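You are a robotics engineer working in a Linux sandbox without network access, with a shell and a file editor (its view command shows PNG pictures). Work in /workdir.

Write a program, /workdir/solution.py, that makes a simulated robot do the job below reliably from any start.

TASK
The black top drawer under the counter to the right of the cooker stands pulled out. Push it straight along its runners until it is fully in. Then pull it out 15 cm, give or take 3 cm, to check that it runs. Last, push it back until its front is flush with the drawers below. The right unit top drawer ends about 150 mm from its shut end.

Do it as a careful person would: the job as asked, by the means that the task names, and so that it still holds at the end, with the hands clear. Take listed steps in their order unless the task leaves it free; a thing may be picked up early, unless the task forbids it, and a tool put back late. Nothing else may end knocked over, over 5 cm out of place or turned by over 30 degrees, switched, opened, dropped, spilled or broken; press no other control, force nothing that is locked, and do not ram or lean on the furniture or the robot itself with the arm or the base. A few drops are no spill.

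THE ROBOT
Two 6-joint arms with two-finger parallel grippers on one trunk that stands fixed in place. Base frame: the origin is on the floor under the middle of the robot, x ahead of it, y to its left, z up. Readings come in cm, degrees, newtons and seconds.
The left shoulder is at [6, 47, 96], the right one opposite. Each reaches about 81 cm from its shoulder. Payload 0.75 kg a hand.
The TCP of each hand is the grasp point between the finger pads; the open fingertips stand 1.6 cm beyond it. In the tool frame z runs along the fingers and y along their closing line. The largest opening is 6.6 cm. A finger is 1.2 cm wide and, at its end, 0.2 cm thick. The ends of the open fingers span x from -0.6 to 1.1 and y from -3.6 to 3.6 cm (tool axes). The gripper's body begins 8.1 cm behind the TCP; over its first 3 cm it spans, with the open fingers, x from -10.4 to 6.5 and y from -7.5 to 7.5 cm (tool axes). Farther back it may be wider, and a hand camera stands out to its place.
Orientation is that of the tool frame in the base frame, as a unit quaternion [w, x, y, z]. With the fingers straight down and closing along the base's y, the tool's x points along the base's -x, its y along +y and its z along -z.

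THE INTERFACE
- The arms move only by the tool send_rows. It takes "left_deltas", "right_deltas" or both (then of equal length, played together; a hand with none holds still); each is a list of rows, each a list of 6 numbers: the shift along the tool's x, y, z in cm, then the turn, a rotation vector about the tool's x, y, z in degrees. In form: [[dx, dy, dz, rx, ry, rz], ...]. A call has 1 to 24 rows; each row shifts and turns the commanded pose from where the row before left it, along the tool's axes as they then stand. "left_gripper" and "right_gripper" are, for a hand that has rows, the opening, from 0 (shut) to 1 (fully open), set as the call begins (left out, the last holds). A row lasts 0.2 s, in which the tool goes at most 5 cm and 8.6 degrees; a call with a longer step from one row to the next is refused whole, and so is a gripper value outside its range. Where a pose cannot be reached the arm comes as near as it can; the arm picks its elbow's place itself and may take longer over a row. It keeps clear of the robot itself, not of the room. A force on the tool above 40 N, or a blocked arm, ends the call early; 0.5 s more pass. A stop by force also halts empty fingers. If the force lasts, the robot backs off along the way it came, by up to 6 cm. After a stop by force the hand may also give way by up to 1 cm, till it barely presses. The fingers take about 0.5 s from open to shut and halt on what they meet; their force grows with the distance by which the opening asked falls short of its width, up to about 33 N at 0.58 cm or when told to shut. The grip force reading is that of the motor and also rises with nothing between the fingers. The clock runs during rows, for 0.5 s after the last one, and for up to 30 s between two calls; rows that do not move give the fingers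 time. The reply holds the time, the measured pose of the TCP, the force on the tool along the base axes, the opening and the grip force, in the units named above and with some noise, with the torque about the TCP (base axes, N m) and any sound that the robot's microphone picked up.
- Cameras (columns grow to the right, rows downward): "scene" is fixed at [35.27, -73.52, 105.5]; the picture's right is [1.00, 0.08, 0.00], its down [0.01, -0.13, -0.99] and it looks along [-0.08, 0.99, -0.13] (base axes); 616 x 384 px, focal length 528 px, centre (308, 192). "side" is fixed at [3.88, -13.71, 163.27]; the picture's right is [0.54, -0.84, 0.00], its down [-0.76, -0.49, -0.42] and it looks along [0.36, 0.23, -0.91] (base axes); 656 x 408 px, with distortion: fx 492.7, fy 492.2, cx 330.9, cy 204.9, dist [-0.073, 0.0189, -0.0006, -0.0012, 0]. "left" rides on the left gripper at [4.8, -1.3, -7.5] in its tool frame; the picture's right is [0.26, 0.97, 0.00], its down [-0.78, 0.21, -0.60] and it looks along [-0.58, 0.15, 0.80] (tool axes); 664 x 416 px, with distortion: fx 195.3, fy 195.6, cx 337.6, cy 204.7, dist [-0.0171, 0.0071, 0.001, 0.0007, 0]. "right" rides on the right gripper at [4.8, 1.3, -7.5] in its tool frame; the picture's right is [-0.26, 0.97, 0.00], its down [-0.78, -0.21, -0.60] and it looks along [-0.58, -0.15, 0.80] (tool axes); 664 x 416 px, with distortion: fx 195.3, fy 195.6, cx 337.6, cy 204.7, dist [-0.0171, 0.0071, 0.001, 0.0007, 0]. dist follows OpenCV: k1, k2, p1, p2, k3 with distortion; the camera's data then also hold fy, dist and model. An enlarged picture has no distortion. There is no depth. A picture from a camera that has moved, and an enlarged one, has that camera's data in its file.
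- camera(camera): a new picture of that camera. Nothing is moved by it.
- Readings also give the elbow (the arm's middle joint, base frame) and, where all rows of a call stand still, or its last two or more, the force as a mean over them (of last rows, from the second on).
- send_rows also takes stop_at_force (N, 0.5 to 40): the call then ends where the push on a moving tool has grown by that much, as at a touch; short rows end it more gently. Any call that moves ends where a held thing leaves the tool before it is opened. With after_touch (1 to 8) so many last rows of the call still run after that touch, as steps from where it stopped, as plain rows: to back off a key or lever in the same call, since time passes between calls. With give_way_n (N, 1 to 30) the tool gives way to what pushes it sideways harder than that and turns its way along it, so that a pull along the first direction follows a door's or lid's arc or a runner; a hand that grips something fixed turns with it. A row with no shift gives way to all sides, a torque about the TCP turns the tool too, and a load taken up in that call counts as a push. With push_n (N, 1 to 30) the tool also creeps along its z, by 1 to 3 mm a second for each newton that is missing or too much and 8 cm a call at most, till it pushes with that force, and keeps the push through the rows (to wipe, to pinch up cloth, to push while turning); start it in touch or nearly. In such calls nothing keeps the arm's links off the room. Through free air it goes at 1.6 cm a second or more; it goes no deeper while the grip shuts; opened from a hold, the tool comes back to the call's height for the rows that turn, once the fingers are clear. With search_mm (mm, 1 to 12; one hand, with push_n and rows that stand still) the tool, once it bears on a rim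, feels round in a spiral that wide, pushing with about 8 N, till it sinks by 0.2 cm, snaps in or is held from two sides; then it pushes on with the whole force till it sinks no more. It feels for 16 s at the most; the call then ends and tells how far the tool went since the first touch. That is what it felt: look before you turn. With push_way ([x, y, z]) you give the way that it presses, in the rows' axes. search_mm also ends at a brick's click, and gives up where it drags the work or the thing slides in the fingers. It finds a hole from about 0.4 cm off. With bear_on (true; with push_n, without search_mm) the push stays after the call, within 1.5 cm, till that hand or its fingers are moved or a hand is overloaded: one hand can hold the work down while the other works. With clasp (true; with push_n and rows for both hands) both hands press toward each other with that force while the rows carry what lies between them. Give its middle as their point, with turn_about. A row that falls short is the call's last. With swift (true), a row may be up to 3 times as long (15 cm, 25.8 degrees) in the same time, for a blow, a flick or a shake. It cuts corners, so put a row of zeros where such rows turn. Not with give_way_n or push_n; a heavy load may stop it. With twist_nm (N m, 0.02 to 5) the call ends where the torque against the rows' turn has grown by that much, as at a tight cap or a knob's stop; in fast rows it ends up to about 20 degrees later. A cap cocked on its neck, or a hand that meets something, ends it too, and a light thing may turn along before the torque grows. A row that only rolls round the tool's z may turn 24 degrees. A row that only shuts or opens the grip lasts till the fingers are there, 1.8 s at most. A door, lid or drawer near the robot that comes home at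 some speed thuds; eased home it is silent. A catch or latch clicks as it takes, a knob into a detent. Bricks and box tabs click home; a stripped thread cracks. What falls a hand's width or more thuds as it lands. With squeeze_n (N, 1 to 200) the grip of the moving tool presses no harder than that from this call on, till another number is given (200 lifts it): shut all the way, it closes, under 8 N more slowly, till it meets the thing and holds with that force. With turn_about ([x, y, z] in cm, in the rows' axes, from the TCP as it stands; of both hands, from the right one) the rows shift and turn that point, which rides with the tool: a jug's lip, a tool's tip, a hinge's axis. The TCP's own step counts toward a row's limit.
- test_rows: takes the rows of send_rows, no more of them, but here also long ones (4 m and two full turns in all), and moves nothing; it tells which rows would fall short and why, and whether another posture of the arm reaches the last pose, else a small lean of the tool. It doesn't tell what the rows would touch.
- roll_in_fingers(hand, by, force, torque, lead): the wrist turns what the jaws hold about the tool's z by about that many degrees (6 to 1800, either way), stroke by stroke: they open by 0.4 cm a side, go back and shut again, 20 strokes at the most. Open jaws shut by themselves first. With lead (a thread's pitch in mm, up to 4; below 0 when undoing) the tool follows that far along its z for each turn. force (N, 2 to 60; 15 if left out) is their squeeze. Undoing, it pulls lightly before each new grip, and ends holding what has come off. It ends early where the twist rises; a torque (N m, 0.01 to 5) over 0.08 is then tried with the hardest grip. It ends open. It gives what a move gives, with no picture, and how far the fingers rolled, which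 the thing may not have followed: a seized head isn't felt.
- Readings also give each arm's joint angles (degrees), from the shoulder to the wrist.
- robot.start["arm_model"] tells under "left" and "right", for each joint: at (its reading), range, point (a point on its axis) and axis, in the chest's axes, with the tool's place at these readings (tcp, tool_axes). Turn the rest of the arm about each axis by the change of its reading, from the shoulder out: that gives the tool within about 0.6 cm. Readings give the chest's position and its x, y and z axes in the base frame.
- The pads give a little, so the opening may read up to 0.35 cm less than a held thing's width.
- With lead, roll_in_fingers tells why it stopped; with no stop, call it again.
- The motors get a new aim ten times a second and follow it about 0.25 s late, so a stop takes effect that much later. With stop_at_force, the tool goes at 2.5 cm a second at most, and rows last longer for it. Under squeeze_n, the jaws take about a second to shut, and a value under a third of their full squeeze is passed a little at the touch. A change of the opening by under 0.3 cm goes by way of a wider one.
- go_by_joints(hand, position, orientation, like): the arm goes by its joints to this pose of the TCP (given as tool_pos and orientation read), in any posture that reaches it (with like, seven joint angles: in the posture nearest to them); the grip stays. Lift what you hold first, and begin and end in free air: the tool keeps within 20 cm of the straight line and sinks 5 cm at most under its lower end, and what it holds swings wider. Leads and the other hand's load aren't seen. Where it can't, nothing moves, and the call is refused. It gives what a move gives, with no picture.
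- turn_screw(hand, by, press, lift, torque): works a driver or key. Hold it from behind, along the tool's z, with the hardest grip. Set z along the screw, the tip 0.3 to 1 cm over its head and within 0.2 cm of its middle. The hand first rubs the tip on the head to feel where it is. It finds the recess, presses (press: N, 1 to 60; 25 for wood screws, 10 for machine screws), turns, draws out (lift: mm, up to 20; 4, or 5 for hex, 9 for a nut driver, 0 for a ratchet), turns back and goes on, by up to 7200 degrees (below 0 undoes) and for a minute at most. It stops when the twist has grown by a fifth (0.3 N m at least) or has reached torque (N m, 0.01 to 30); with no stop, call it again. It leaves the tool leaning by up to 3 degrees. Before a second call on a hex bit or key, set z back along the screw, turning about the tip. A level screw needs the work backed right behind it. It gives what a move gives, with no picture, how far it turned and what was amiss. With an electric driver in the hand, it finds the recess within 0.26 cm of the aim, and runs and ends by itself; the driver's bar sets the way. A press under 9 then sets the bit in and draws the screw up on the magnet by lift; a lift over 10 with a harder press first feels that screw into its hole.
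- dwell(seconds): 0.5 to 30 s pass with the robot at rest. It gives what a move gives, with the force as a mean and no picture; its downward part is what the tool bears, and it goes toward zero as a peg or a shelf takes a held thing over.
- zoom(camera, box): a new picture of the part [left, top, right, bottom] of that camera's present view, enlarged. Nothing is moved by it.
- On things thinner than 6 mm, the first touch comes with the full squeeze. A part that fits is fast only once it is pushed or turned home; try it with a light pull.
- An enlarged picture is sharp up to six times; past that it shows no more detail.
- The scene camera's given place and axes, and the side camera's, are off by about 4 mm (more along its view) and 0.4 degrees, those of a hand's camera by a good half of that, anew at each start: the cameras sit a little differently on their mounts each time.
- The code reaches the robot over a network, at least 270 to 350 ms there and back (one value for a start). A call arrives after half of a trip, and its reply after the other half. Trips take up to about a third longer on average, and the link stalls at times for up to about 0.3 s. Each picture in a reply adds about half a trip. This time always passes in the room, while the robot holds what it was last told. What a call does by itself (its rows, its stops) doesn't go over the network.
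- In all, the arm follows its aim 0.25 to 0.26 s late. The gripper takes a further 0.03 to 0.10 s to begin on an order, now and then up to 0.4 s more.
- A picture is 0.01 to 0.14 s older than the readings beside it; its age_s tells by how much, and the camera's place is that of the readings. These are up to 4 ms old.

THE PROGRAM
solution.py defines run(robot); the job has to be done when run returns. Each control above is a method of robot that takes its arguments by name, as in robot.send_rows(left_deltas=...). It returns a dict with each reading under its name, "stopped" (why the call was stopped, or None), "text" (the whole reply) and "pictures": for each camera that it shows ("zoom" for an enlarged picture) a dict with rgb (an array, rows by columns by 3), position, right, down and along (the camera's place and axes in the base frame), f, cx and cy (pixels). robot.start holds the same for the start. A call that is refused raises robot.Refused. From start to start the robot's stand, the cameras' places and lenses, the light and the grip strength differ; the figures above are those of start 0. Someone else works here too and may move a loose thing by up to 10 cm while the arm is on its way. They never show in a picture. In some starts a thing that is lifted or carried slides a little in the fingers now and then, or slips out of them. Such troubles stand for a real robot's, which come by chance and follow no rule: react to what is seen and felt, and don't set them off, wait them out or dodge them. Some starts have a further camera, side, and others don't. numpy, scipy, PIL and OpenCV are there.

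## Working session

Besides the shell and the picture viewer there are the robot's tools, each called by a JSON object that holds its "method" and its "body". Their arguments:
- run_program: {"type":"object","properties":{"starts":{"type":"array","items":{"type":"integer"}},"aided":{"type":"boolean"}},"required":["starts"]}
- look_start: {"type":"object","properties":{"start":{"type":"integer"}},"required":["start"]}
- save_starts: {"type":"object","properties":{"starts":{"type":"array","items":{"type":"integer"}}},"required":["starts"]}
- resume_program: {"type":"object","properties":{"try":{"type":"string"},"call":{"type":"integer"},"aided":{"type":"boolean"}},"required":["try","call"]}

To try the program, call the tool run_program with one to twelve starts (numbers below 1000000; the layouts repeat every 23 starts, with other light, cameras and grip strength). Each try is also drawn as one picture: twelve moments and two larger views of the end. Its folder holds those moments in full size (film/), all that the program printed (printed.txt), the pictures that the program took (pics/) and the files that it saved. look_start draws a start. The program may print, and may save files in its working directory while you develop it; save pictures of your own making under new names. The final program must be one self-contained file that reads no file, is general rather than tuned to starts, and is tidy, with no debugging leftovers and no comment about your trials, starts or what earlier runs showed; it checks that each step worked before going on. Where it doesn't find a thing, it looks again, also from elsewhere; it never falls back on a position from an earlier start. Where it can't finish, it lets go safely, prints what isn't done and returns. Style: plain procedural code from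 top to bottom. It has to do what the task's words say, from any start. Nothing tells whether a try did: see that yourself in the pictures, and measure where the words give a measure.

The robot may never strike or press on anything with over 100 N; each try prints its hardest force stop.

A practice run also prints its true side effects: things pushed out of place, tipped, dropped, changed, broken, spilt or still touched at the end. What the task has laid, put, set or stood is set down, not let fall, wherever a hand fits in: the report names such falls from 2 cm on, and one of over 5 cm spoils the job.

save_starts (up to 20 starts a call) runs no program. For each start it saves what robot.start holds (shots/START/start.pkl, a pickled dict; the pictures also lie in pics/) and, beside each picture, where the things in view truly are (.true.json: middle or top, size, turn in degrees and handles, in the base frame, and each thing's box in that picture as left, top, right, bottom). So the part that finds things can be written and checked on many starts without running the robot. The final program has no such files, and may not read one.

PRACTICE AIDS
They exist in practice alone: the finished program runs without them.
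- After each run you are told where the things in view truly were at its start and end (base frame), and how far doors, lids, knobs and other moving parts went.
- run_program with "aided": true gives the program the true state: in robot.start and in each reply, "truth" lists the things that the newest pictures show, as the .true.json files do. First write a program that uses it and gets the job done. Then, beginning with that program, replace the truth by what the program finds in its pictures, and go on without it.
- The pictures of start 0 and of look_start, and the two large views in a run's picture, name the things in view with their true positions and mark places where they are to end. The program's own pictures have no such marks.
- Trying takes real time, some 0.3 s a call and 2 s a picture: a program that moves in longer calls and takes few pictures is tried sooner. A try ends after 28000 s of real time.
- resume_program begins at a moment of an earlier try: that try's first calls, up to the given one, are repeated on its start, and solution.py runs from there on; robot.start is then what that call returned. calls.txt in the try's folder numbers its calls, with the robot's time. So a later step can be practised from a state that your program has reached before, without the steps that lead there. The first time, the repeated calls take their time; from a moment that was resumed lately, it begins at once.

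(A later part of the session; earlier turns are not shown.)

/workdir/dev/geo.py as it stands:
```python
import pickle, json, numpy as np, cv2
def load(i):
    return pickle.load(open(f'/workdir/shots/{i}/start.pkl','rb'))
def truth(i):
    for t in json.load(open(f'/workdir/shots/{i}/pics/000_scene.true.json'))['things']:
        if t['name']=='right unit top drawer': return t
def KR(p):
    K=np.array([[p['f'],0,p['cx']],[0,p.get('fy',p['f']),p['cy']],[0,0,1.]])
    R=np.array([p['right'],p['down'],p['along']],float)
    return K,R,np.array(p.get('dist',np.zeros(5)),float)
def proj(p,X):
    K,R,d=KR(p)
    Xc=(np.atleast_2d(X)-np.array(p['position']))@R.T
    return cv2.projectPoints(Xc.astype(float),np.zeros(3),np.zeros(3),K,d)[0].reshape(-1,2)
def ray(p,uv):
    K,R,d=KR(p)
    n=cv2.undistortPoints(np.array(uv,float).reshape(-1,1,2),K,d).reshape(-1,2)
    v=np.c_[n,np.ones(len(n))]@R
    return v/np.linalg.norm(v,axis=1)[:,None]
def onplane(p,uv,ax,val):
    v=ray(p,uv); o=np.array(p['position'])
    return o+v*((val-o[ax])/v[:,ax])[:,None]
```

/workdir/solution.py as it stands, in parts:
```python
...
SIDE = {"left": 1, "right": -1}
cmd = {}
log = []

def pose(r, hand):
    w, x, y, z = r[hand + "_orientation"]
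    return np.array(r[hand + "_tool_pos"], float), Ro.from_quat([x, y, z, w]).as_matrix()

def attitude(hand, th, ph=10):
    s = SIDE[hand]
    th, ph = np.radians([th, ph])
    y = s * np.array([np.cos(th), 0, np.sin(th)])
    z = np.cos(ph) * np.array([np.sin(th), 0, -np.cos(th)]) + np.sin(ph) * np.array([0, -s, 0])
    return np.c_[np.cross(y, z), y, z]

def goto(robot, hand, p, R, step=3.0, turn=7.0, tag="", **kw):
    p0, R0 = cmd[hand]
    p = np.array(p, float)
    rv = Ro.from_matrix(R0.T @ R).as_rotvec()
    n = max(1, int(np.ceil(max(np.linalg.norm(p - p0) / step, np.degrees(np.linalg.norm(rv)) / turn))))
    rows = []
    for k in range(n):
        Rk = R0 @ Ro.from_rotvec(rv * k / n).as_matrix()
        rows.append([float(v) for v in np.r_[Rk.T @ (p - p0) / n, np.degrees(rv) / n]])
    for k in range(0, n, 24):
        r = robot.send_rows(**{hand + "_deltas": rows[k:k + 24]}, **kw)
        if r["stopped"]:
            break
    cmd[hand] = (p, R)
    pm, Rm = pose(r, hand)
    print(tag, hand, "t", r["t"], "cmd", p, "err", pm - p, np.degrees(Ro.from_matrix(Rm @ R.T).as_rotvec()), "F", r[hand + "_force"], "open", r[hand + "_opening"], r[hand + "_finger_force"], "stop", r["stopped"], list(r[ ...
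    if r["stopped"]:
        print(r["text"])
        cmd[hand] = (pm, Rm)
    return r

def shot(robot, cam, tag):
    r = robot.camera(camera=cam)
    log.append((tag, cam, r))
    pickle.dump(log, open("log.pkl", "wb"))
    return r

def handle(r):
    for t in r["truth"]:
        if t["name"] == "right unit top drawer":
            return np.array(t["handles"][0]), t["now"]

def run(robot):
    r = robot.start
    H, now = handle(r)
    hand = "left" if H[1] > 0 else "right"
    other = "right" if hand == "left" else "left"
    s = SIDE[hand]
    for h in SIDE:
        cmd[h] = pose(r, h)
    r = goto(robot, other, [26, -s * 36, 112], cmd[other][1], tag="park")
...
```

{"method": "run_program", "body": {"starts": [0], "aided": true}}

```text
start 0: the program crashed; ended at 40 s after 32 calls; force stops 0; side effects: right unit drawer1 is still touched; picture: runs/003_start0/film.png
truly, at the start (base frame, cm): right unit top drawer middle [51.6, 4.5, 78.8], slid to 25.0 (shut 0.0, open 38.5); whisk middle [42.0, 5.0, 79.2], turned -90.0 degrees; rolling pin middle [60.0, 5.0, 79.3], turned -90.0 degrees; cookbook cover middle [76.5, -13.6, 94.9], turned to -0.0 degrees (shut 0.0, open 185.0); cookbook middle [76.5, -13.4, 93.5], turned -99.0 degrees
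truly, at the end (base frame, cm): right unit top drawer middle [75.0, 4.5, 78.8], slid to 1.6 (shut 0.0, open 38.5); whisk middle [65.4, 5.0, 79.2], turned -90.0 degrees; cookbook middle [76.5, -13.4, 93.5], turned -99.0 degrees; rolling pin middle [83.4, 5.0, 79.3], turned -90.0 degrees; cookbook cover middle [76.5, -13.6, 94.9], turned to -0.0 degrees (shut 0.0, open 185.0); right unit middle drawer middle [76.6, 4.5, 62.8], slid to 0.0 (shut 0.0, open 38.5); salt box middle [91.0, 11.5, 93.8], turned -115.0 degrees; salt box lid middle [91.0, 11.5, 96.4], turned -115.0 degrees
truly, parts that move: right unit top drawer slides from 0 (shut) to 385 (open) mm: 250 at the start, 16 to 250 on the way, 16 at the end; cookbook cover turns from 0 (shut) to 185 (open) degrees: -0 at the start, -0 to -0 on the way, -0 at the end; right unit middle drawer slides from 0 (shut) to 385 (open) mm: 0 at the start, 0 to 0 on the way, 0 at the end
 25.5 cmd [41.73  4.78 85.68] err [-0.74 -0.37  0.2 ] [-0.22  0.33 -1.11] F [-11.3, 14.7, 6.7] open 0.0 24.9 stop None []
push left t 27.1 cmd [43.68  4.78 85.59] err [-0.78 -0.39  0.21] [-0.25  0.56 -1.32] F [-10.6, 12.5, 6.7] open 0.0 25.4 stop None []
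   now (array([41.1,  4.5, 80.9]), 12.54)
push left t 29.1 cmd [45.67  4.78 85.57] err [-0.72 -0.46  0.21] [-0.36  0.29 -0.62] F [-12.0, 12.7, 6.5] open 0.0 25.3 stop None []
push left t 30.8 cmd [47.67  4.78 85.57] err [-0.67 -0.44  0.2 ] [-0.38  0.07 -0.61] F [-14.1, 13.0, 6.0] open 0.0 25.5 stop None []
push left t 32.4 cmd [49.67  4.78 85.57] err [-0.63 -0.43  0.21] [-0.23  0.28 -0.53] F [-14.4, 14.2, 5.8] open 0.0 25.1 stop None []
   now (array([47.2,  4.5, 80.9]), 6.38)
push left t 34.5 cmd [51.67  4.78 85.57] err [-0.64 -0.45  0.18] [-0.23  0.28 -0.53] F [-13.8, 12.3, 6.5] open 0.0 25.6 stop None []
push left t 35.8 cmd [52.67  4.78 85.57] err [-0.64 -0.45  0.17] [-0.28  0.24 -0.47] F [-15.4, 13.9, 6.1] open 0.0 25.8 stop None []
push left t 37.0 cmd [53.67  4.78 85.57] err [-0.6  -0.49  0.18] [-0.19  0.39 -0.42] F [-16.6, 14.3, 6.0] open 0.0 25.1 stop None []
   now (array([51.2,  4.5, 80.9]), 2.35)
push left t 39.0 cmd [54.37  4.78 85.57] err [-0.54 -0.46  0.19] [-0.28  0.24 -0.47] F [-16.6, 13.6, 6.3] open 0.0 25.1 stop None []
t: 39.0
left_tool_pos: [53.83, 4.32, 85.76]
left_orientation: [0.432, 0.629, 0.56, 0.322]
left_force: [-16.6, 13.6, 6.3]
left_wrist_torque: [0.13, -0.25, 0.32]
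left_opening: 0.0
left_finger_force: 25.1
left_joint angles: [52.4, 45.8, 0.0, 82.3, -99.0, 37.0, 36.0]
left_elbow: [21.61, 26.69, 112.6]
right_tool_pos: [26.07, -35.87, 111.9]
right_orientation: [-0.003, 0.001, 1.0, 0.0]
right_force: [2.4, 2.8, 0.9]
right_wrist_torque: [0.0, -0.09, -0.01]
right_opening: 6.59
right_finger_force: 0.0
right_joint angles: [28.8, -23.2, 0.0, 101.8, 0.2, 101.8, 29.0]
right_elbow: [0.43, -50.1, 125.9]
left joints allow a turn about the tool's z of: [210.0, -140.0]
chest position: [-0.01, -0.01, 96.01]
chest axes: [[1.0, 0.0, 0.0001], [0.0, 1.0, 0.0], [-0.0001, 0.0, 1.0]]
   now (array([52. ,  4.5, 80.9]), 1.61)
Traceback (most recent call last):
  File "solution.py", line 90, in run
    if abs(r[hand + "_force"][0]) > 25:
           ~^^^^^^^^^^^^^^^^^
KeyError: 'left_force'
```

```bash
cd /workdir; ls -R runs/003_start0 | head -70; head -45 runs/003_start0/printed.txt; cat runs/003_start0/calls.txt | cut -c1-150 | head -12
```

```text
runs/003_start0:
calls.txt
film
film.png
log.pkl
pics
printed.txt
solution.py

runs/003_start0/film:
00_0s.png
01_8s.png
02_11s.png
03_13s.png
04_17s.png
05_22s.png
06_27s.png
07_32s.png
08_33s.png
09_37s.png
10_39s.png
11_40s.png

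runs/003_start0/pics:
000_left.json
000_left.png
000_right.json
000_right.png
000_scene.json
000_scene.png
000_side.json
000_side.png
003_left.json
003_left.png
006_left.json
006_left.png
008_left.json
008_left.png
009_scene.json
009_scene.png
011_left.json
011_left.png
012_scene.json
012_scene.png
015_scene.json
015_scene.png
019_scene.json
019_scene.png
023_scene.json
023_scene.png
028_scene.json
028_scene.png
032_scene.json
032_scene.png
034_scene.json
034_scene.png
park right t 2.5 cmd [ 26. -36. 112.] err [ 0.35  0.43 -0.17] [ 0.46 -0.11  0.11] F [9.1, 7.1, 6.2] open 6.59 0.2 stop None []
t: 2.5
left_tool_pos: [26.47, 11.96, 107.03]
left_orientation: [-0.003, 0.0, 1.0, 0.004]
left_force: [-3.2, 5.0, -3.6]
left_wrist_torque: [-0.26, -0.09, 0.01]
left_opening: 6.59
left_finger_force: 0.1
left_joint angles: [59.7, 9.7, 0.0, 75.7, 0.0, 95.3, 59.7]
left_elbow: [11.49, 37.6, 124.59]
right_tool_pos: [26.35, -35.57, 111.83]
right_orientation: [-0.002, -0.001, 1.0, 0.0]
right_force: [9.1, 7.1, 6.2]
right_wrist_torque: [0.13, -0.42, 0.0]
right_opening: 6.59
right_finger_force: 0.2
right_joint angles: [29.2, -22.6, 0.0, 101.4, 0.1, 101.4, 29.1]
right_elbow: [0.7, -49.92, 126.0]
right joints allow a turn about the tool's z of: [140.0, -200.0]
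chest position: [-0.0, -0.01, 96.01]
chest axes: [[1.0, 0.0, 0.0], [0.0, 1.0, 0.0], [0.0, 0.0, 1.0]]
dict_keys(['stopped', 'text', 't', 'left_tool_pos', 'left_orientation', 'left_force', 'left_wrist_torque', 'left_opening', 'left_finger_force', 'left_joint angles', 'left_elbow', 'right_tool_pos', 'right_orientation', 'right_force', 'right_wrist_torque', 'right_opening', 'right_finger_force', 'right_joint angles', 'right_elbow', "right joints allow a turn about the tool's z of", 'chest position', 'chest axes', 'truth', 'pictures'])
look0 left t 3.8 cmd [ 24.    9.5 104. ] err [0.09 0.2  0.88] [-0.57 -0.34 -0.11] F [1.7, -1.3, 7.1] open 6.59 0.1 stop None []
look1 left t 8.0 cmd [ 22.6   9.5 100.9] err [ 0.   -0.12 -0.58] [0.94 0.11 0.95] F [2.3, -16.2, 1.0] open 6.59 0.0 stop None []
look2 left t 9.8 cmd [22.6  9.5 91.9] err [ 0.1  -0.27  0.92] [-0.76 -0.32  0.11] F [-1.1, -3.1, 6.7] open 6.59 0.0 stop None []
pre left t 12.3 cmd [28.09  4.78 86.11] err [-0.08  0.26  0.38] [ 0.21 -0.09  0.1 ] F [-4.6, 12.8, 4.1] open 0.0 25.4 stop None []
push left t 14.8 cmd [30.09  4.78 86.11] err [-0.12  0.24  0.36] [0.08 0.   0.22] F [-4.3, 13.7, 4.1] open 0.0 25.3 stop None []
push left t 16.5 cmd [32.07  4.78 86.09] err [-0.55  0.03  0.29] [ 0.03 -0.03  0.02] F [-9.6, 14.2, 6.1] open 0.0 25.5 stop None []
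   now (array([29.2,  4.5, 80.9]), 24.38)
push left t 18.6 cmd [33.99  4.78 86.02] err [-0.6  -0.09  0.27] [-0.19  0.26 -0.37] F [-8.3, 14.8, 5.2] open 0.0 25.6 stop None []
push left t 20.2 cmd [35.92  4.78 85.94] err [-0.62 -0.18  0.24] [-0.11  0.41 -0.64] F [-9.5, 15.1, 5.1] open 0.0 24.9 stop None []
push left t 21.8 cmd [37.85  4.78 85.86] err [-0.63 -0.26  0.2 ] [-0.33  0.29 -0.87] F [-9.9, 14.7, 6.1] open 0.0 25.5 stop None []
   now (array([35.1,  4.5, 80.9]), 18.46)
push left t 23.9 cmd [39.79  4.78 85.77] err [-0.7  -0.31  0.24] [-0.48  0.52 -0.84] F [-10.5, 12.6, 5.9] open 0.0 24.9 stop None []
push left t 25.5 cmd [41.73  4.78 85.68] err [-0.74 -0.37  0.2 ] [-0.22  0.33 -1.11] F [-11.3, 14.7, 6.7] open 0.0 24.9 stop None []
push left t 27.1 cmd [43.68  4.78 85.59] err [-0.78 -0.39  0.21] [-0.25  0.56 -1.32] F [-10.6, 12.5, 6.7] open 0.0 25.4 stop None []
   now (array([41.1,  4.5, 80.9]), 12.54)
push left t 29.1 cmd [45.67  4.78 85.57] err [-0.72 -0.46  0.21] [-0.36  0.29 -0.62] F [-12.0, 12.7, 6.5] open 0.0 25.3 stop None []
push left t 30.8 cmd [47.67  4.78 85.57] err [-0.67 -0.44  0.2 ] [-0.38  0.07 -0.61] F [-14.1, 13.0, 6.0] open 0.0 25.5 stop None []
push left t 32.4 cmd [49.67  4.78 85.57] err [-0.63 -0.43  0.21] [-0.23  0.28 -0.53] F [-14.4, 14.2, 5.8] open 0.0 25.1 stop None []
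   now (array([47.2,  4.5, 80.9]), 6.38)
push left t 34.5 cmd [51.67  4.78 85.57] err [-0.64 -0.45  0.18] [-0.23  0.28 -0.53] F [-13.8, 12.3, 6.5] open 0.0 25.6 stop None []
push left t 35.8 cmd [52.67  4.78 85.57] err [-0.64 -0.45  0.17] [-0.28  0.24 -0.47] F [-15.4, 13.9, 6.1] open 0.0 25.8 stop None []
push left t 37.0 cmd [53.67  4.78 85.57] err [-0.6  -0.49  0.18] [-0.19  0.39 -0.42] F [-16.6, 14.3, 6.0] open 0.0 25.1 stop None []
   now (array([51.2,  4.5, 80.9]), 2.35)
1 2.5 s send_rows
2 3.8 s send_rows
3 4.0 s camera
4 8.0 s send_rows
5 8.3 s camera
6 9.8 s send_rows
7 10.1 s camera
8 10.5 s camera
9 12.3 s send_rows
10 12.6 s camera
11 13.1 s camera
12 14.8 s send_rows
```

View /workdir/runs/003_start0/film.png

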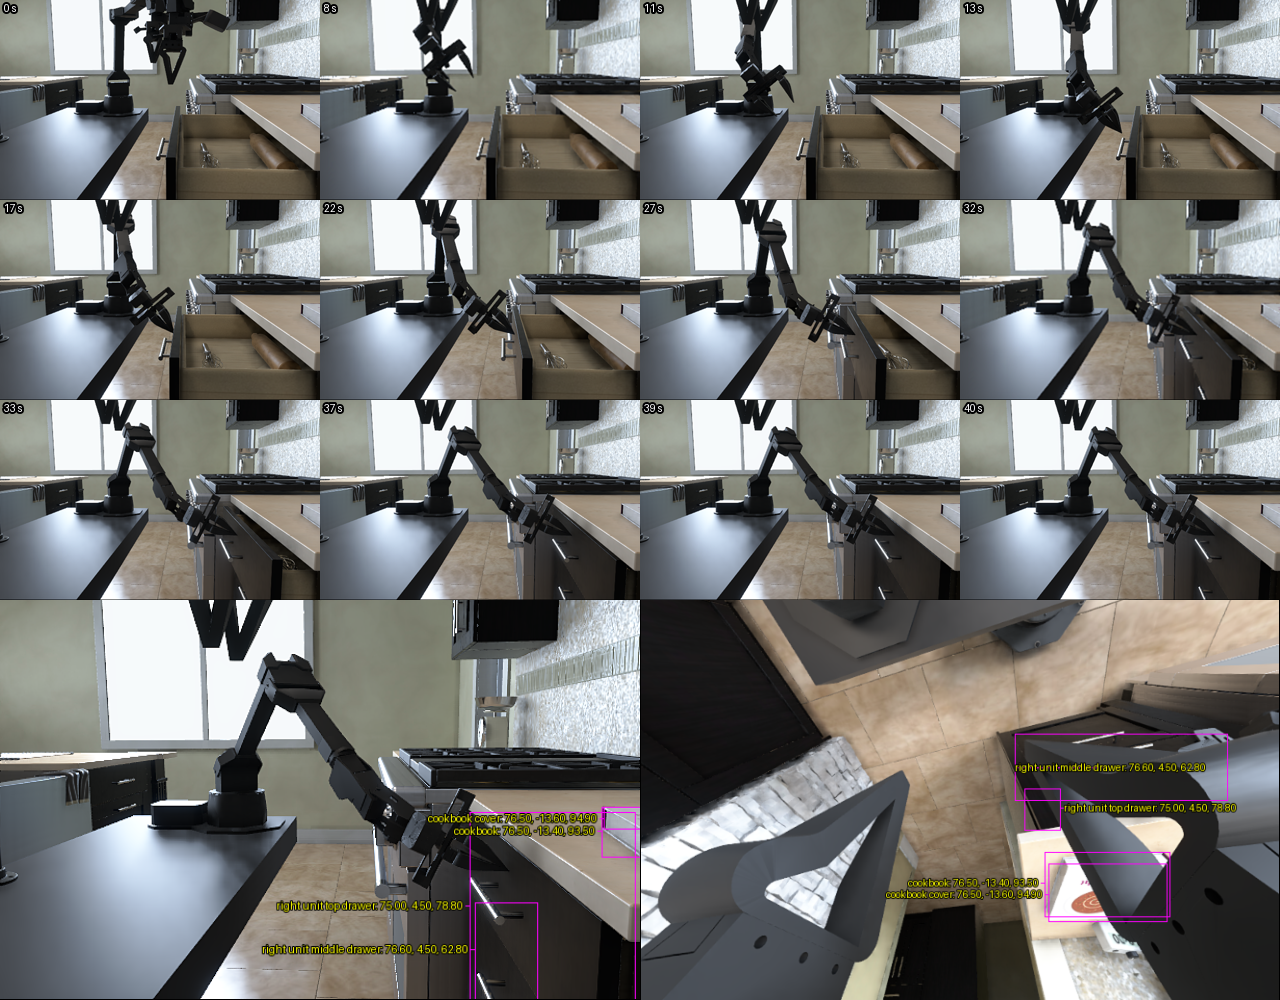

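```bash
cd /workdir; python3 -c "
import sys; sys.path.insert(0,'dev')
from geo import *
log=pickle.load(open('runs/003_start0/log.pkl','rb'))
print(log[0][2].keys(), log[0][2]['text'])
ims=[]
for tag,cam,r in log:
    if cam=='left':
        p=r['pictures'][cam]; im=p['rgb'].copy()
        im=cv2.resize(im,None,fx=1.5,fy=1.5,interpolation=cv2.INTER_CUBIC)
        def L(a,b,c):
            q=(proj(p,np.linspace(a,b,20))+.5)*1.5
            cv2.polylines(im,[q.astype(np.int32)],False,c,1)
        y=4.5
        L([28.6,y-9,80.9],[28.6,y+9,80.9],(255,0,0))
        L([32.1,y-30,88.2],[32.1,y+30,88.2],(0,255,0))
        L([55,y-32,92],[55,y+32,92],(0,255,0))
        ims.append(im)
cv2.imwrite('v.png',np.vstack([np.hstack(ims[:2]),np.hstack(ims[2:4])])[...,::-1])
"
```

```text
dict_keys(['stopped', 'text', 'taken', 'truth', 'pictures']) taken<string>:13: RuntimeWarning: invalid value encountered in cast
```

View /workdir/v.png

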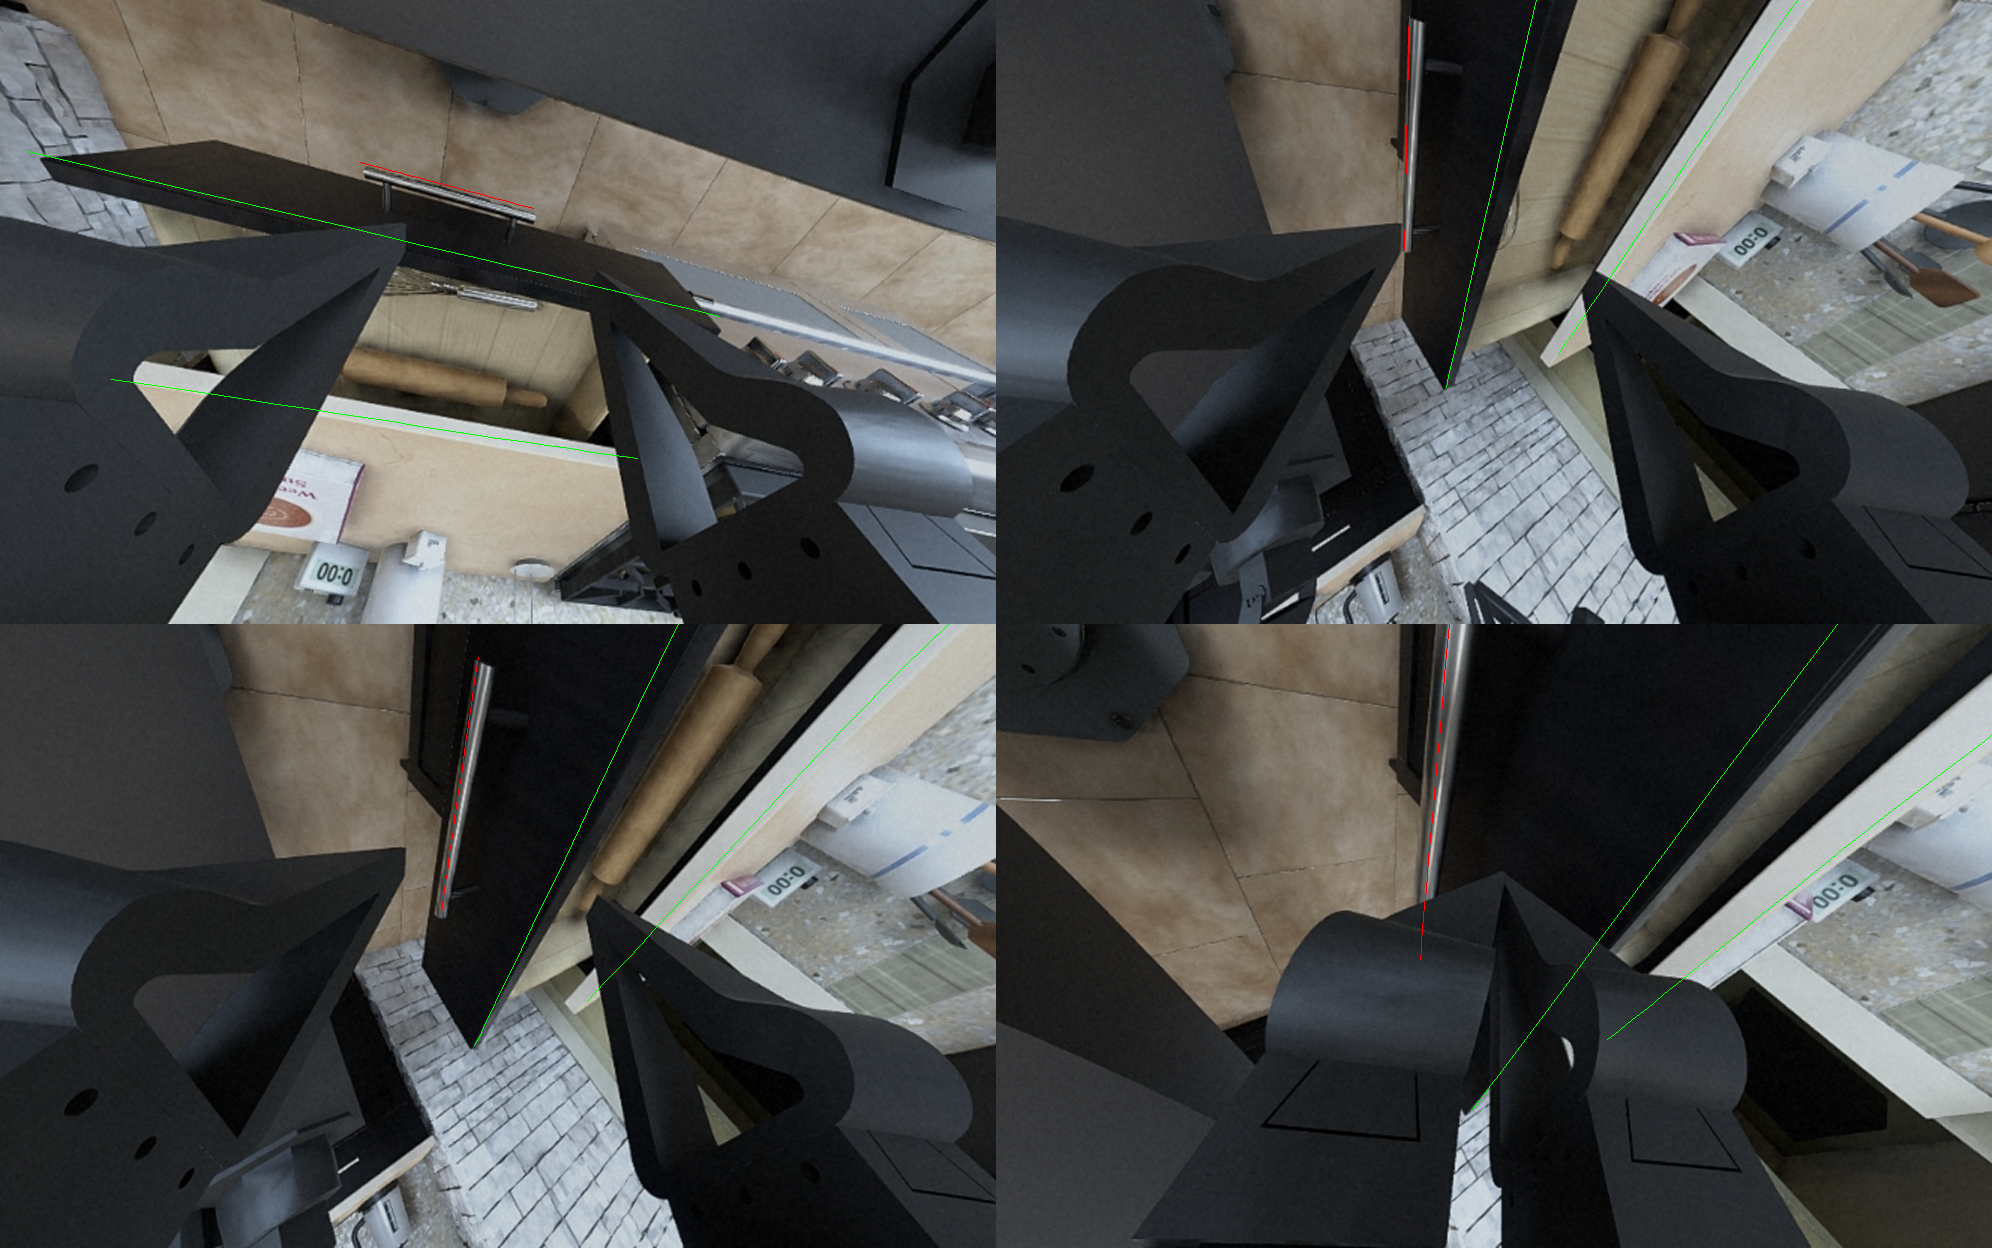

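```bash
cd /workdir; python3 - <<'EOF'
src=open('solution.py').read()
head=src[:src.index('def run(robot):')]
head=head.replace('''    log.append((tag, cam, r))''','''    log.append((tag, cam, r, last.get("r")))''').replace('log = []','log = []\nlast = {}').replace('''    cmd[hand] = (p, R)
''','''    cmd[hand] = (p, R)
    last["r"] = r
''').replace('''list(r["pictures"]))''','''[l for l in r["text"].split("\\n") if "sound" in l or "hear" in l])''').replace('''        print(r["text"])
        cmd''','''        cmd''')
body='''
def pitch(al):
    al = np.radians(al)
    z = np.array([np.sin(al), 0, -np.cos(al)]); y = np.array([0, 1., 0])
    return np.c_[np.cross(y, z), y, z]

def views(robot, hand, H, th, tag):
    s = SIDE[hand]
    R = attitude(hand, th)
    e = np.array([-np.sin(np.radians(th)), 0, np.cos(np.radians(th))])
    for k, (d, y) in enumerate([(20, 8), (20, 17), (11, 14), (11, 6)]):
        goto(robot, hand, H + d * e + [0, s * y, 0], R, tag=tag, **{hand + "_gripper": 1.0})
        shot(robot, hand, tag + str(k))

def push(robot, hand, H):
    R = attitude(hand, np.interp(H[0] + 0.5, [32, 45], [40, 65]))
    goto(robot, hand, H + [-1, 0, 6] - 1.6 * R[:, 2], R, tag="pre", **{hand + "_gripper": 0.0})
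    goto(robot, hand, H + [0.5, 0, 3] - 1.6 * R[:, 2], R, tag="pre")
    x = H[0] + 0.5
    for k in range(12):
        x += 5
        R = attitude(hand, np.interp(x, [32, 45], [40, 65]))
        r = goto(robot, hand, np.array([x, H[1], H[2] + 3]) - 1.6 * R[:, 2], R, step=0.5, tag="push", stop_at_force=14)
        if r["stopped"]:
            print(r["text"].replace("\\n", " | "))
            print(robot.test_rows(**{hand + "_deltas": [[0, 0, 0, 0, 0, 0]]})["text"])
            print("   now", handle(shot(robot, "scene", "stop")))
            x = cmd[hand][0][0] + 1.6 * R[0, 2]
            if x > 55:
                break
    p, R = cmd[hand]
    for k in range(3):
        p = p + [0.6, 0, 0]
        goto(robot, hand, p, R, step=0.2, tag="probe")
    print("   now", handle(shot(robot, "scene", "probe")))
    goto(robot, hand, p + [-8, 0, 2], R, tag="back")

def run(robot):
    r = robot.start
    H, now = handle(r)
    hand = "left" if H[1] > 0 else "right"
    other = "right" if hand == "left" else "left"
    s = SIDE[hand]
    for h in SIDE:
        cmd[h] = pose(r, h)
    r = goto(robot, other, [26, -s * 36, 112], cmd[other][1], tag="park")
    goto(robot, hand, [17, s * 4, 102], pitch(30), tag="look0")
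    shot(robot, hand, "first")
    views(robot, hand, H, 40, "out")
    push(robot, hand, H)
    H = H + [25, 0, 0]
    views(robot, hand, H, 55, "shut")
    R = attitude(hand, 55)
    goto(robot, hand, H - 5 * R[:, 2], R, tag="pregrip", **{hand + "_gripper": 0.6})
    shot(robot, hand, "pregrip")
    goto(robot, hand, H + 0.4 * R[:, 2], R, step=0.7, tag="grip")
    shot(robot, hand, "grip")
    goto(robot, hand, H + 0.4 * R[:, 2], R, tag="close", **{hand + "_gripper": 0.0})
    goto(robot, hand, H + 0.4 * R[:, 2], R, tag="close")
    shot(robot, hand, "closed")
    print("   now", handle(shot(robot, "scene", "closed")))
    H = H + [-15, 0, 0]
    goto(robot, hand, H + 0.4 * R[:, 2], R, step=0.7, tag="pull")
    shot(robot, hand, "pulled")
    print("   now", handle(shot(robot, "scene", "pulled")))
    goto(robot, hand, H + 0.4 * R[:, 2], R, tag="open", **{hand + "_gripper": 0.6})
    goto(robot, hand, H - 5 * R[:, 2], R, step=1, tag="off")
    H, now = handle(shot(robot, "scene", "off"))
    print("   now", H, now)
    views(robot, hand, H, 55, "half")
    push(robot, hand, H)
    goto(robot, hand, [30, s * 4, 96], pitch(40), tag="end", **{hand + "_gripper": 1.0})
    shot(robot, hand, "end")
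'''
open('solution.py','w').write(head+body)
EOF
```

```text
(no output)
```

{"method": "run_program", "body": {"starts": [1,3], "aided": true}}

```text
start 1: the program ran to its end; ended at 103 s after 71 calls; force stops 5, the hardest at 40 N; side effects: none; picture: runs/004_start1/film.png
truly, at the start (base frame, cm): right unit top drawer middle [51.6, -5.5, 78.8], slid to 25.0 (shut 0.0, open 38.5); whisk middle [42.0, -5.0, 79.2], turned -90.0 degrees; rolling pin middle [60.0, -5.0, 79.3], turned -90.0 degrees; right back burner knob middle [39.6, 42.0, 80.7], turned to 0.0 degrees (shut 0.0, open 180.0); cookbook cover middle [76.5, -23.6, 94.9], turned to -0.0 degrees (shut 0.0, open 185.0); cookbook middle [76.5, -23.4, 93.5], turned -99.0 degrees
truly, at the end (base frame, cm): right unit top drawer middle [76.6, -5.5, 78.8], slid to -0.0 (shut 0.0, open 38.5); right back burner knob middle [39.6, 42.0, 80.7], turned to 0.0 degrees (shut 0.0, open 180.0); right front burner knob middle [39.6, 51.5, 80.7], turned to 0.0 degrees (shut 0.0, open 180.0); whisk middle [67.0, -5.0, 79.2], turned -90.0 degrees; right front burner cap middle [63.5, 49.7, 94.0], turned -90.0 degrees
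truly, parts that move: right unit top drawer slides from 0 (shut) to 385 (open) mm: 250 at the start, -0 to 250 on the way, -0 at the end; right back burner knob turns from 0 (shut) to 180 (open) degrees: 0 at the start, 0 to 0 on the way, 0 at the end; cookbook cover turns from 0 (shut) to 185 (open) degrees: -0 at the start, -0 to -0 on the way, -0 at the end; right front burner knob turns from 0 (shut) to 180 (open) degrees: 0 at the start, 0 to 0 on the way, 0 at the end; right unit middle drawer slides from 0 (shut) to 385 (open) mm: 0 at the start, 0 to 0 on the way, 0 at the end
 cmd [53.67 -5.78 84.57] err [-0.46  0.29  0.48] [ 0.12 -0.12  0.14] F [-16.3, -14.1, 5.2] open 0.0 21.6 stop None []
push right t 90.5 cmd [58.67 -5.78 84.57] err [-1.74  0.64  0.2 ] [0.4  0.14 0.44] F [1.7, 3.2, -1.2] open 0.0 0.0 stop stopped in row 10 (right hand): the force on the tool passed its limit at 40 N (the readings are from after the stop); the commanded pose is now the measured one ['heard: thud']
t: 90.5 | left_tool_pos: [25.97, 36.09, 112.01] | left_orientation: [-0.007, -0.001, 1.0, 0.0] | left_force: [0.7, -0.7, -0.5] | left_wrist_torque: [0.01, -0.03, 0.04] | left_opening: 6.59 | left_finger_force: 0.1 | left_joint angles: [28.3, -23.3, 0.0, 101.6, 0.4, 102.3, 28.4] | left_elbow: [0.39, 49.99, 125.91] | right_tool_pos: [56.93, -5.14, 84.77] | right_orientation: [-0.433, 0.628, -0.56, 0.322] | right_force: [1.7, 3.2, -1.2] | right_wrist_torque: [0.12, 0.17, 0.0] | right_opening: 0.0 | right_finger_force: 0.0 | right_joint angles: [49.1, 49.2, 0.0, 77.6, -99.9, 34.1, 34.8] | right_elbow: [23.39, -26.9, 111.11] | right joints allow a turn about the tool's z of: [140.0, -210.0] | chest position: [-0.01, 0.01, 96.0] | chest axes: [[1.0, 0.0, 0.0], [0.0, 1.0, 0.0], [0.0, 0.0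, 1.0]] | heard: thud | stops so far: 3, the hardest at 40 N | stopped in row 10 (right hand): the force on the tool passed its limit at 40 N (the readings are from after the stop); the commanded pose is now the measured one
every row is in reach
   now (array([53.6, -5.5, 80.9]), -0.0)
probe right t 92.8 cmd [57.53 -5.14 84.77] err [-0.52  0.07  0.06] [-0.02  0.22  0.  ] F [-22.7, -17.3, 5.8] open 0.0 0.1 stop None []
probe right t 94.6 cmd [58.13 -5.14 84.77] err [-1.12  0.64  0.19] [0.37 0.31 0.45] F [3.5, 4.9, -1.4] open 0.0 0.1 stop stopped in row 4 (right hand): the force on the tool passed its limit at 40 N (the readings are from after the stop); the commanded pose is now the measured one []
probe right t 97.0 cmd [58.73 -5.14 84.77] err [-1.71  1.06  0.24] [0.36 0.72 0.88] F [2.7, 3.5, -0.8] open 0.0 0.0 stop stopped in row 8 (right hand): the force on the tool passed its limit at 40 N (the readings are from after the stop); the commanded pose is now the measured one []
   now (array([53.6, -5.5, 80.9]), -0.0)
back right t 98.8 cmd [50.73 -5.14 86.77] err [ 0.17 -0.22 -1.21] [-1.    0.84  0.12] F [11.5, 14.0, -7.7] open 0.0 0.1 stop None []
end right t 102.4 cmd [30. -4. 96.] err [ 0.18 -0.16 -1.06] [-1.67 -0.6   0.24] F [2.9, 5.9, -6.4] open 6.59 0.0 stop None []

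start 3: the program ran to its end; ended at 102 s after 71 calls; force stops 6, the hardest at 40 N; side effects: none; picture: runs/004_start3/film.png
truly, at the start (base frame, cm): right unit top drawer middle [51.6, 4.5, 78.8], slid to 25.0 (shut 0.0, open 38.5); whisk middle [42.0, 5.0, 79.2], turned -90.0 degrees; rolling pin middle [60.0, 5.0, 79.3], turned -90.0 degrees; cookbook cover middle [76.5, -13.6, 94.9], turned to -0.0 degrees (shut 0.0, open 185.0); cookbook middle [76.5, -13.4, 93.5], turned -99.0 degrees; right back burner knob middle [39.6, 52.0, 80.7], turned to 0.0 degrees (shut 0.0, open 180.0)
truly, at the end (base frame, cm): right unit top drawer middle [76.6, 4.5, 78.8], slid to -0.0 (shut 0.0, open 38.5); whisk middle [67.0, 5.0, 79.2], turned -90.0 degrees
truly, parts that move: right unit top drawer slides from 0 (shut) to 385 (open) mm: 250 at the start, -0 to 250 on the way, -0 at the end; cookbook cover turns from 0 (shut) to 185 (open) degrees: -0 at the start, -0 to -0 on the way, -0 at the end; right back burner knob turns from 0 (shut) to 180 (open) degrees: 0 at the start, 0 to 0 on the way, 0 at the end; right front burner knob turns from 0 (shut) to 180 (open) degrees: 0 at the start, 0 to 0 on the way, 0 at the end; right unit middle drawer slides from 0 (shut) to 385 (open) mm: 0 at the start, 0 to 0 on the way, 0 at the end
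7.5 cmd [53.77  4.78 84.57] err [-0.34 -0.47  0.59] [-0.28 -0.47 -0.21] F [-15.9, 15.1, 6.4] open 0.0 16.8 stop None []
push left t 89.2 cmd [58.77  4.78 84.57] err [-4.54 -0.8   0.23] [-0.28  0.24 -0.47] F [-1.8, 1.1, -0.4] open 0.0 0.0 stop stopped in row 5 (left hand): the force on the tool passed its limit at 40 N (the readings are from after the stop); the commanded pose is now the measured one ['heard: thud']
t: 89.2 | left_tool_pos: [54.23, 3.98, 84.8] | left_orientation: [0.432, 0.629, 0.56, 0.322] | left_force: [-1.8, 1.1, -0.4] | left_wrist_torque: [-0.14, 0.2, -0.08] | left_opening: 0.0 | left_finger_force: 0.0 | left_joint angles: [52.3, 47.8, 0.0, 80.4, -99.1, 36.9, 36.2] | left_elbow: [22.01, 26.31, 111.71] | right_tool_pos: [25.99, -36.02, 111.85] | right_orientation: [-0.004, 0.001, 1.0, -0.001] | right_force: [-0.1, 1.0, -0.1] | right_wrist_torque: [-0.03, -0.02, 0.02] | right_opening: 6.6 | right_finger_force: 0.1 | right_joint angles: [28.6, -23.3, 0.0, 101.9, 0.2, 102.0, 28.7] | right_elbow: [0.4, -50.1, 125.9] | left joints allow a turn about the tool's z of: [210.0, -140.0] | chest position: [-0.0, 0.01, 96.0] | chest axes: [[1.0, 0.0, 0.0], [0.0, 1.0, 0.0], [0.0, 0.0, 1.0]] | heard: thud | stops so far: 4, the hardest at 40 N | stopped in row 5 (left hand): the force on the tool passed its limit at 40 N (the readings are from after the stop); the commanded pose is now the measured one
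every row is in reach
   now (array([53.6,  4.5, 80.9]), -0.0)
probe left t 91.6 cmd [54.83  3.98 84.8 ] err [-0.39  0.06  0.12] [-0.05  0.13  0.25] F [-22.9, 19.6, 5.3] open 0.0 0.0 stop None []
probe left t 93.3 cmd [55.43  3.98 84.8 ] err [-1.05 -0.39  0.23] [-0.37  0.44  0.02] F [3.2, -6.7, -0.8] open 0.0 0.0 stop stopped in row 4 (left hand): the force on the tool passed its limit at 40 N (the readings are from after the stop); the commanded pose is now the measured one []
probe left t 95.6 cmd [56.03  3.98 84.8 ] err [-1.63 -0.64  0.26] [-0.6   0.7  -0.06] F [3.5, -3.8, 0.0] open 0.0 0.0 stop stopped in row 8 (left hand): the force on the tool passed its limit at 40 N (the readings are from after the stop); the commanded pose is now the measured one []
   now (array([53.6,  4.5, 80.9]), -0.0)
back left t 97.5 cmd [48.03  3.98 86.8 ] err [ 0.21  0.09 -1.42] [ 1.07  0.9  -0.08] F [10.3, -14.7, -8.4] open 0.0 0.0 stop None []
end left t 101.0 cmd [30.  4. 96.] err [ 0.    0.06 -0.96] [ 1.38 -0.24 -0.11] F [4.7, -15.0, -3.7] open 6.6 0.0 stop None []
```

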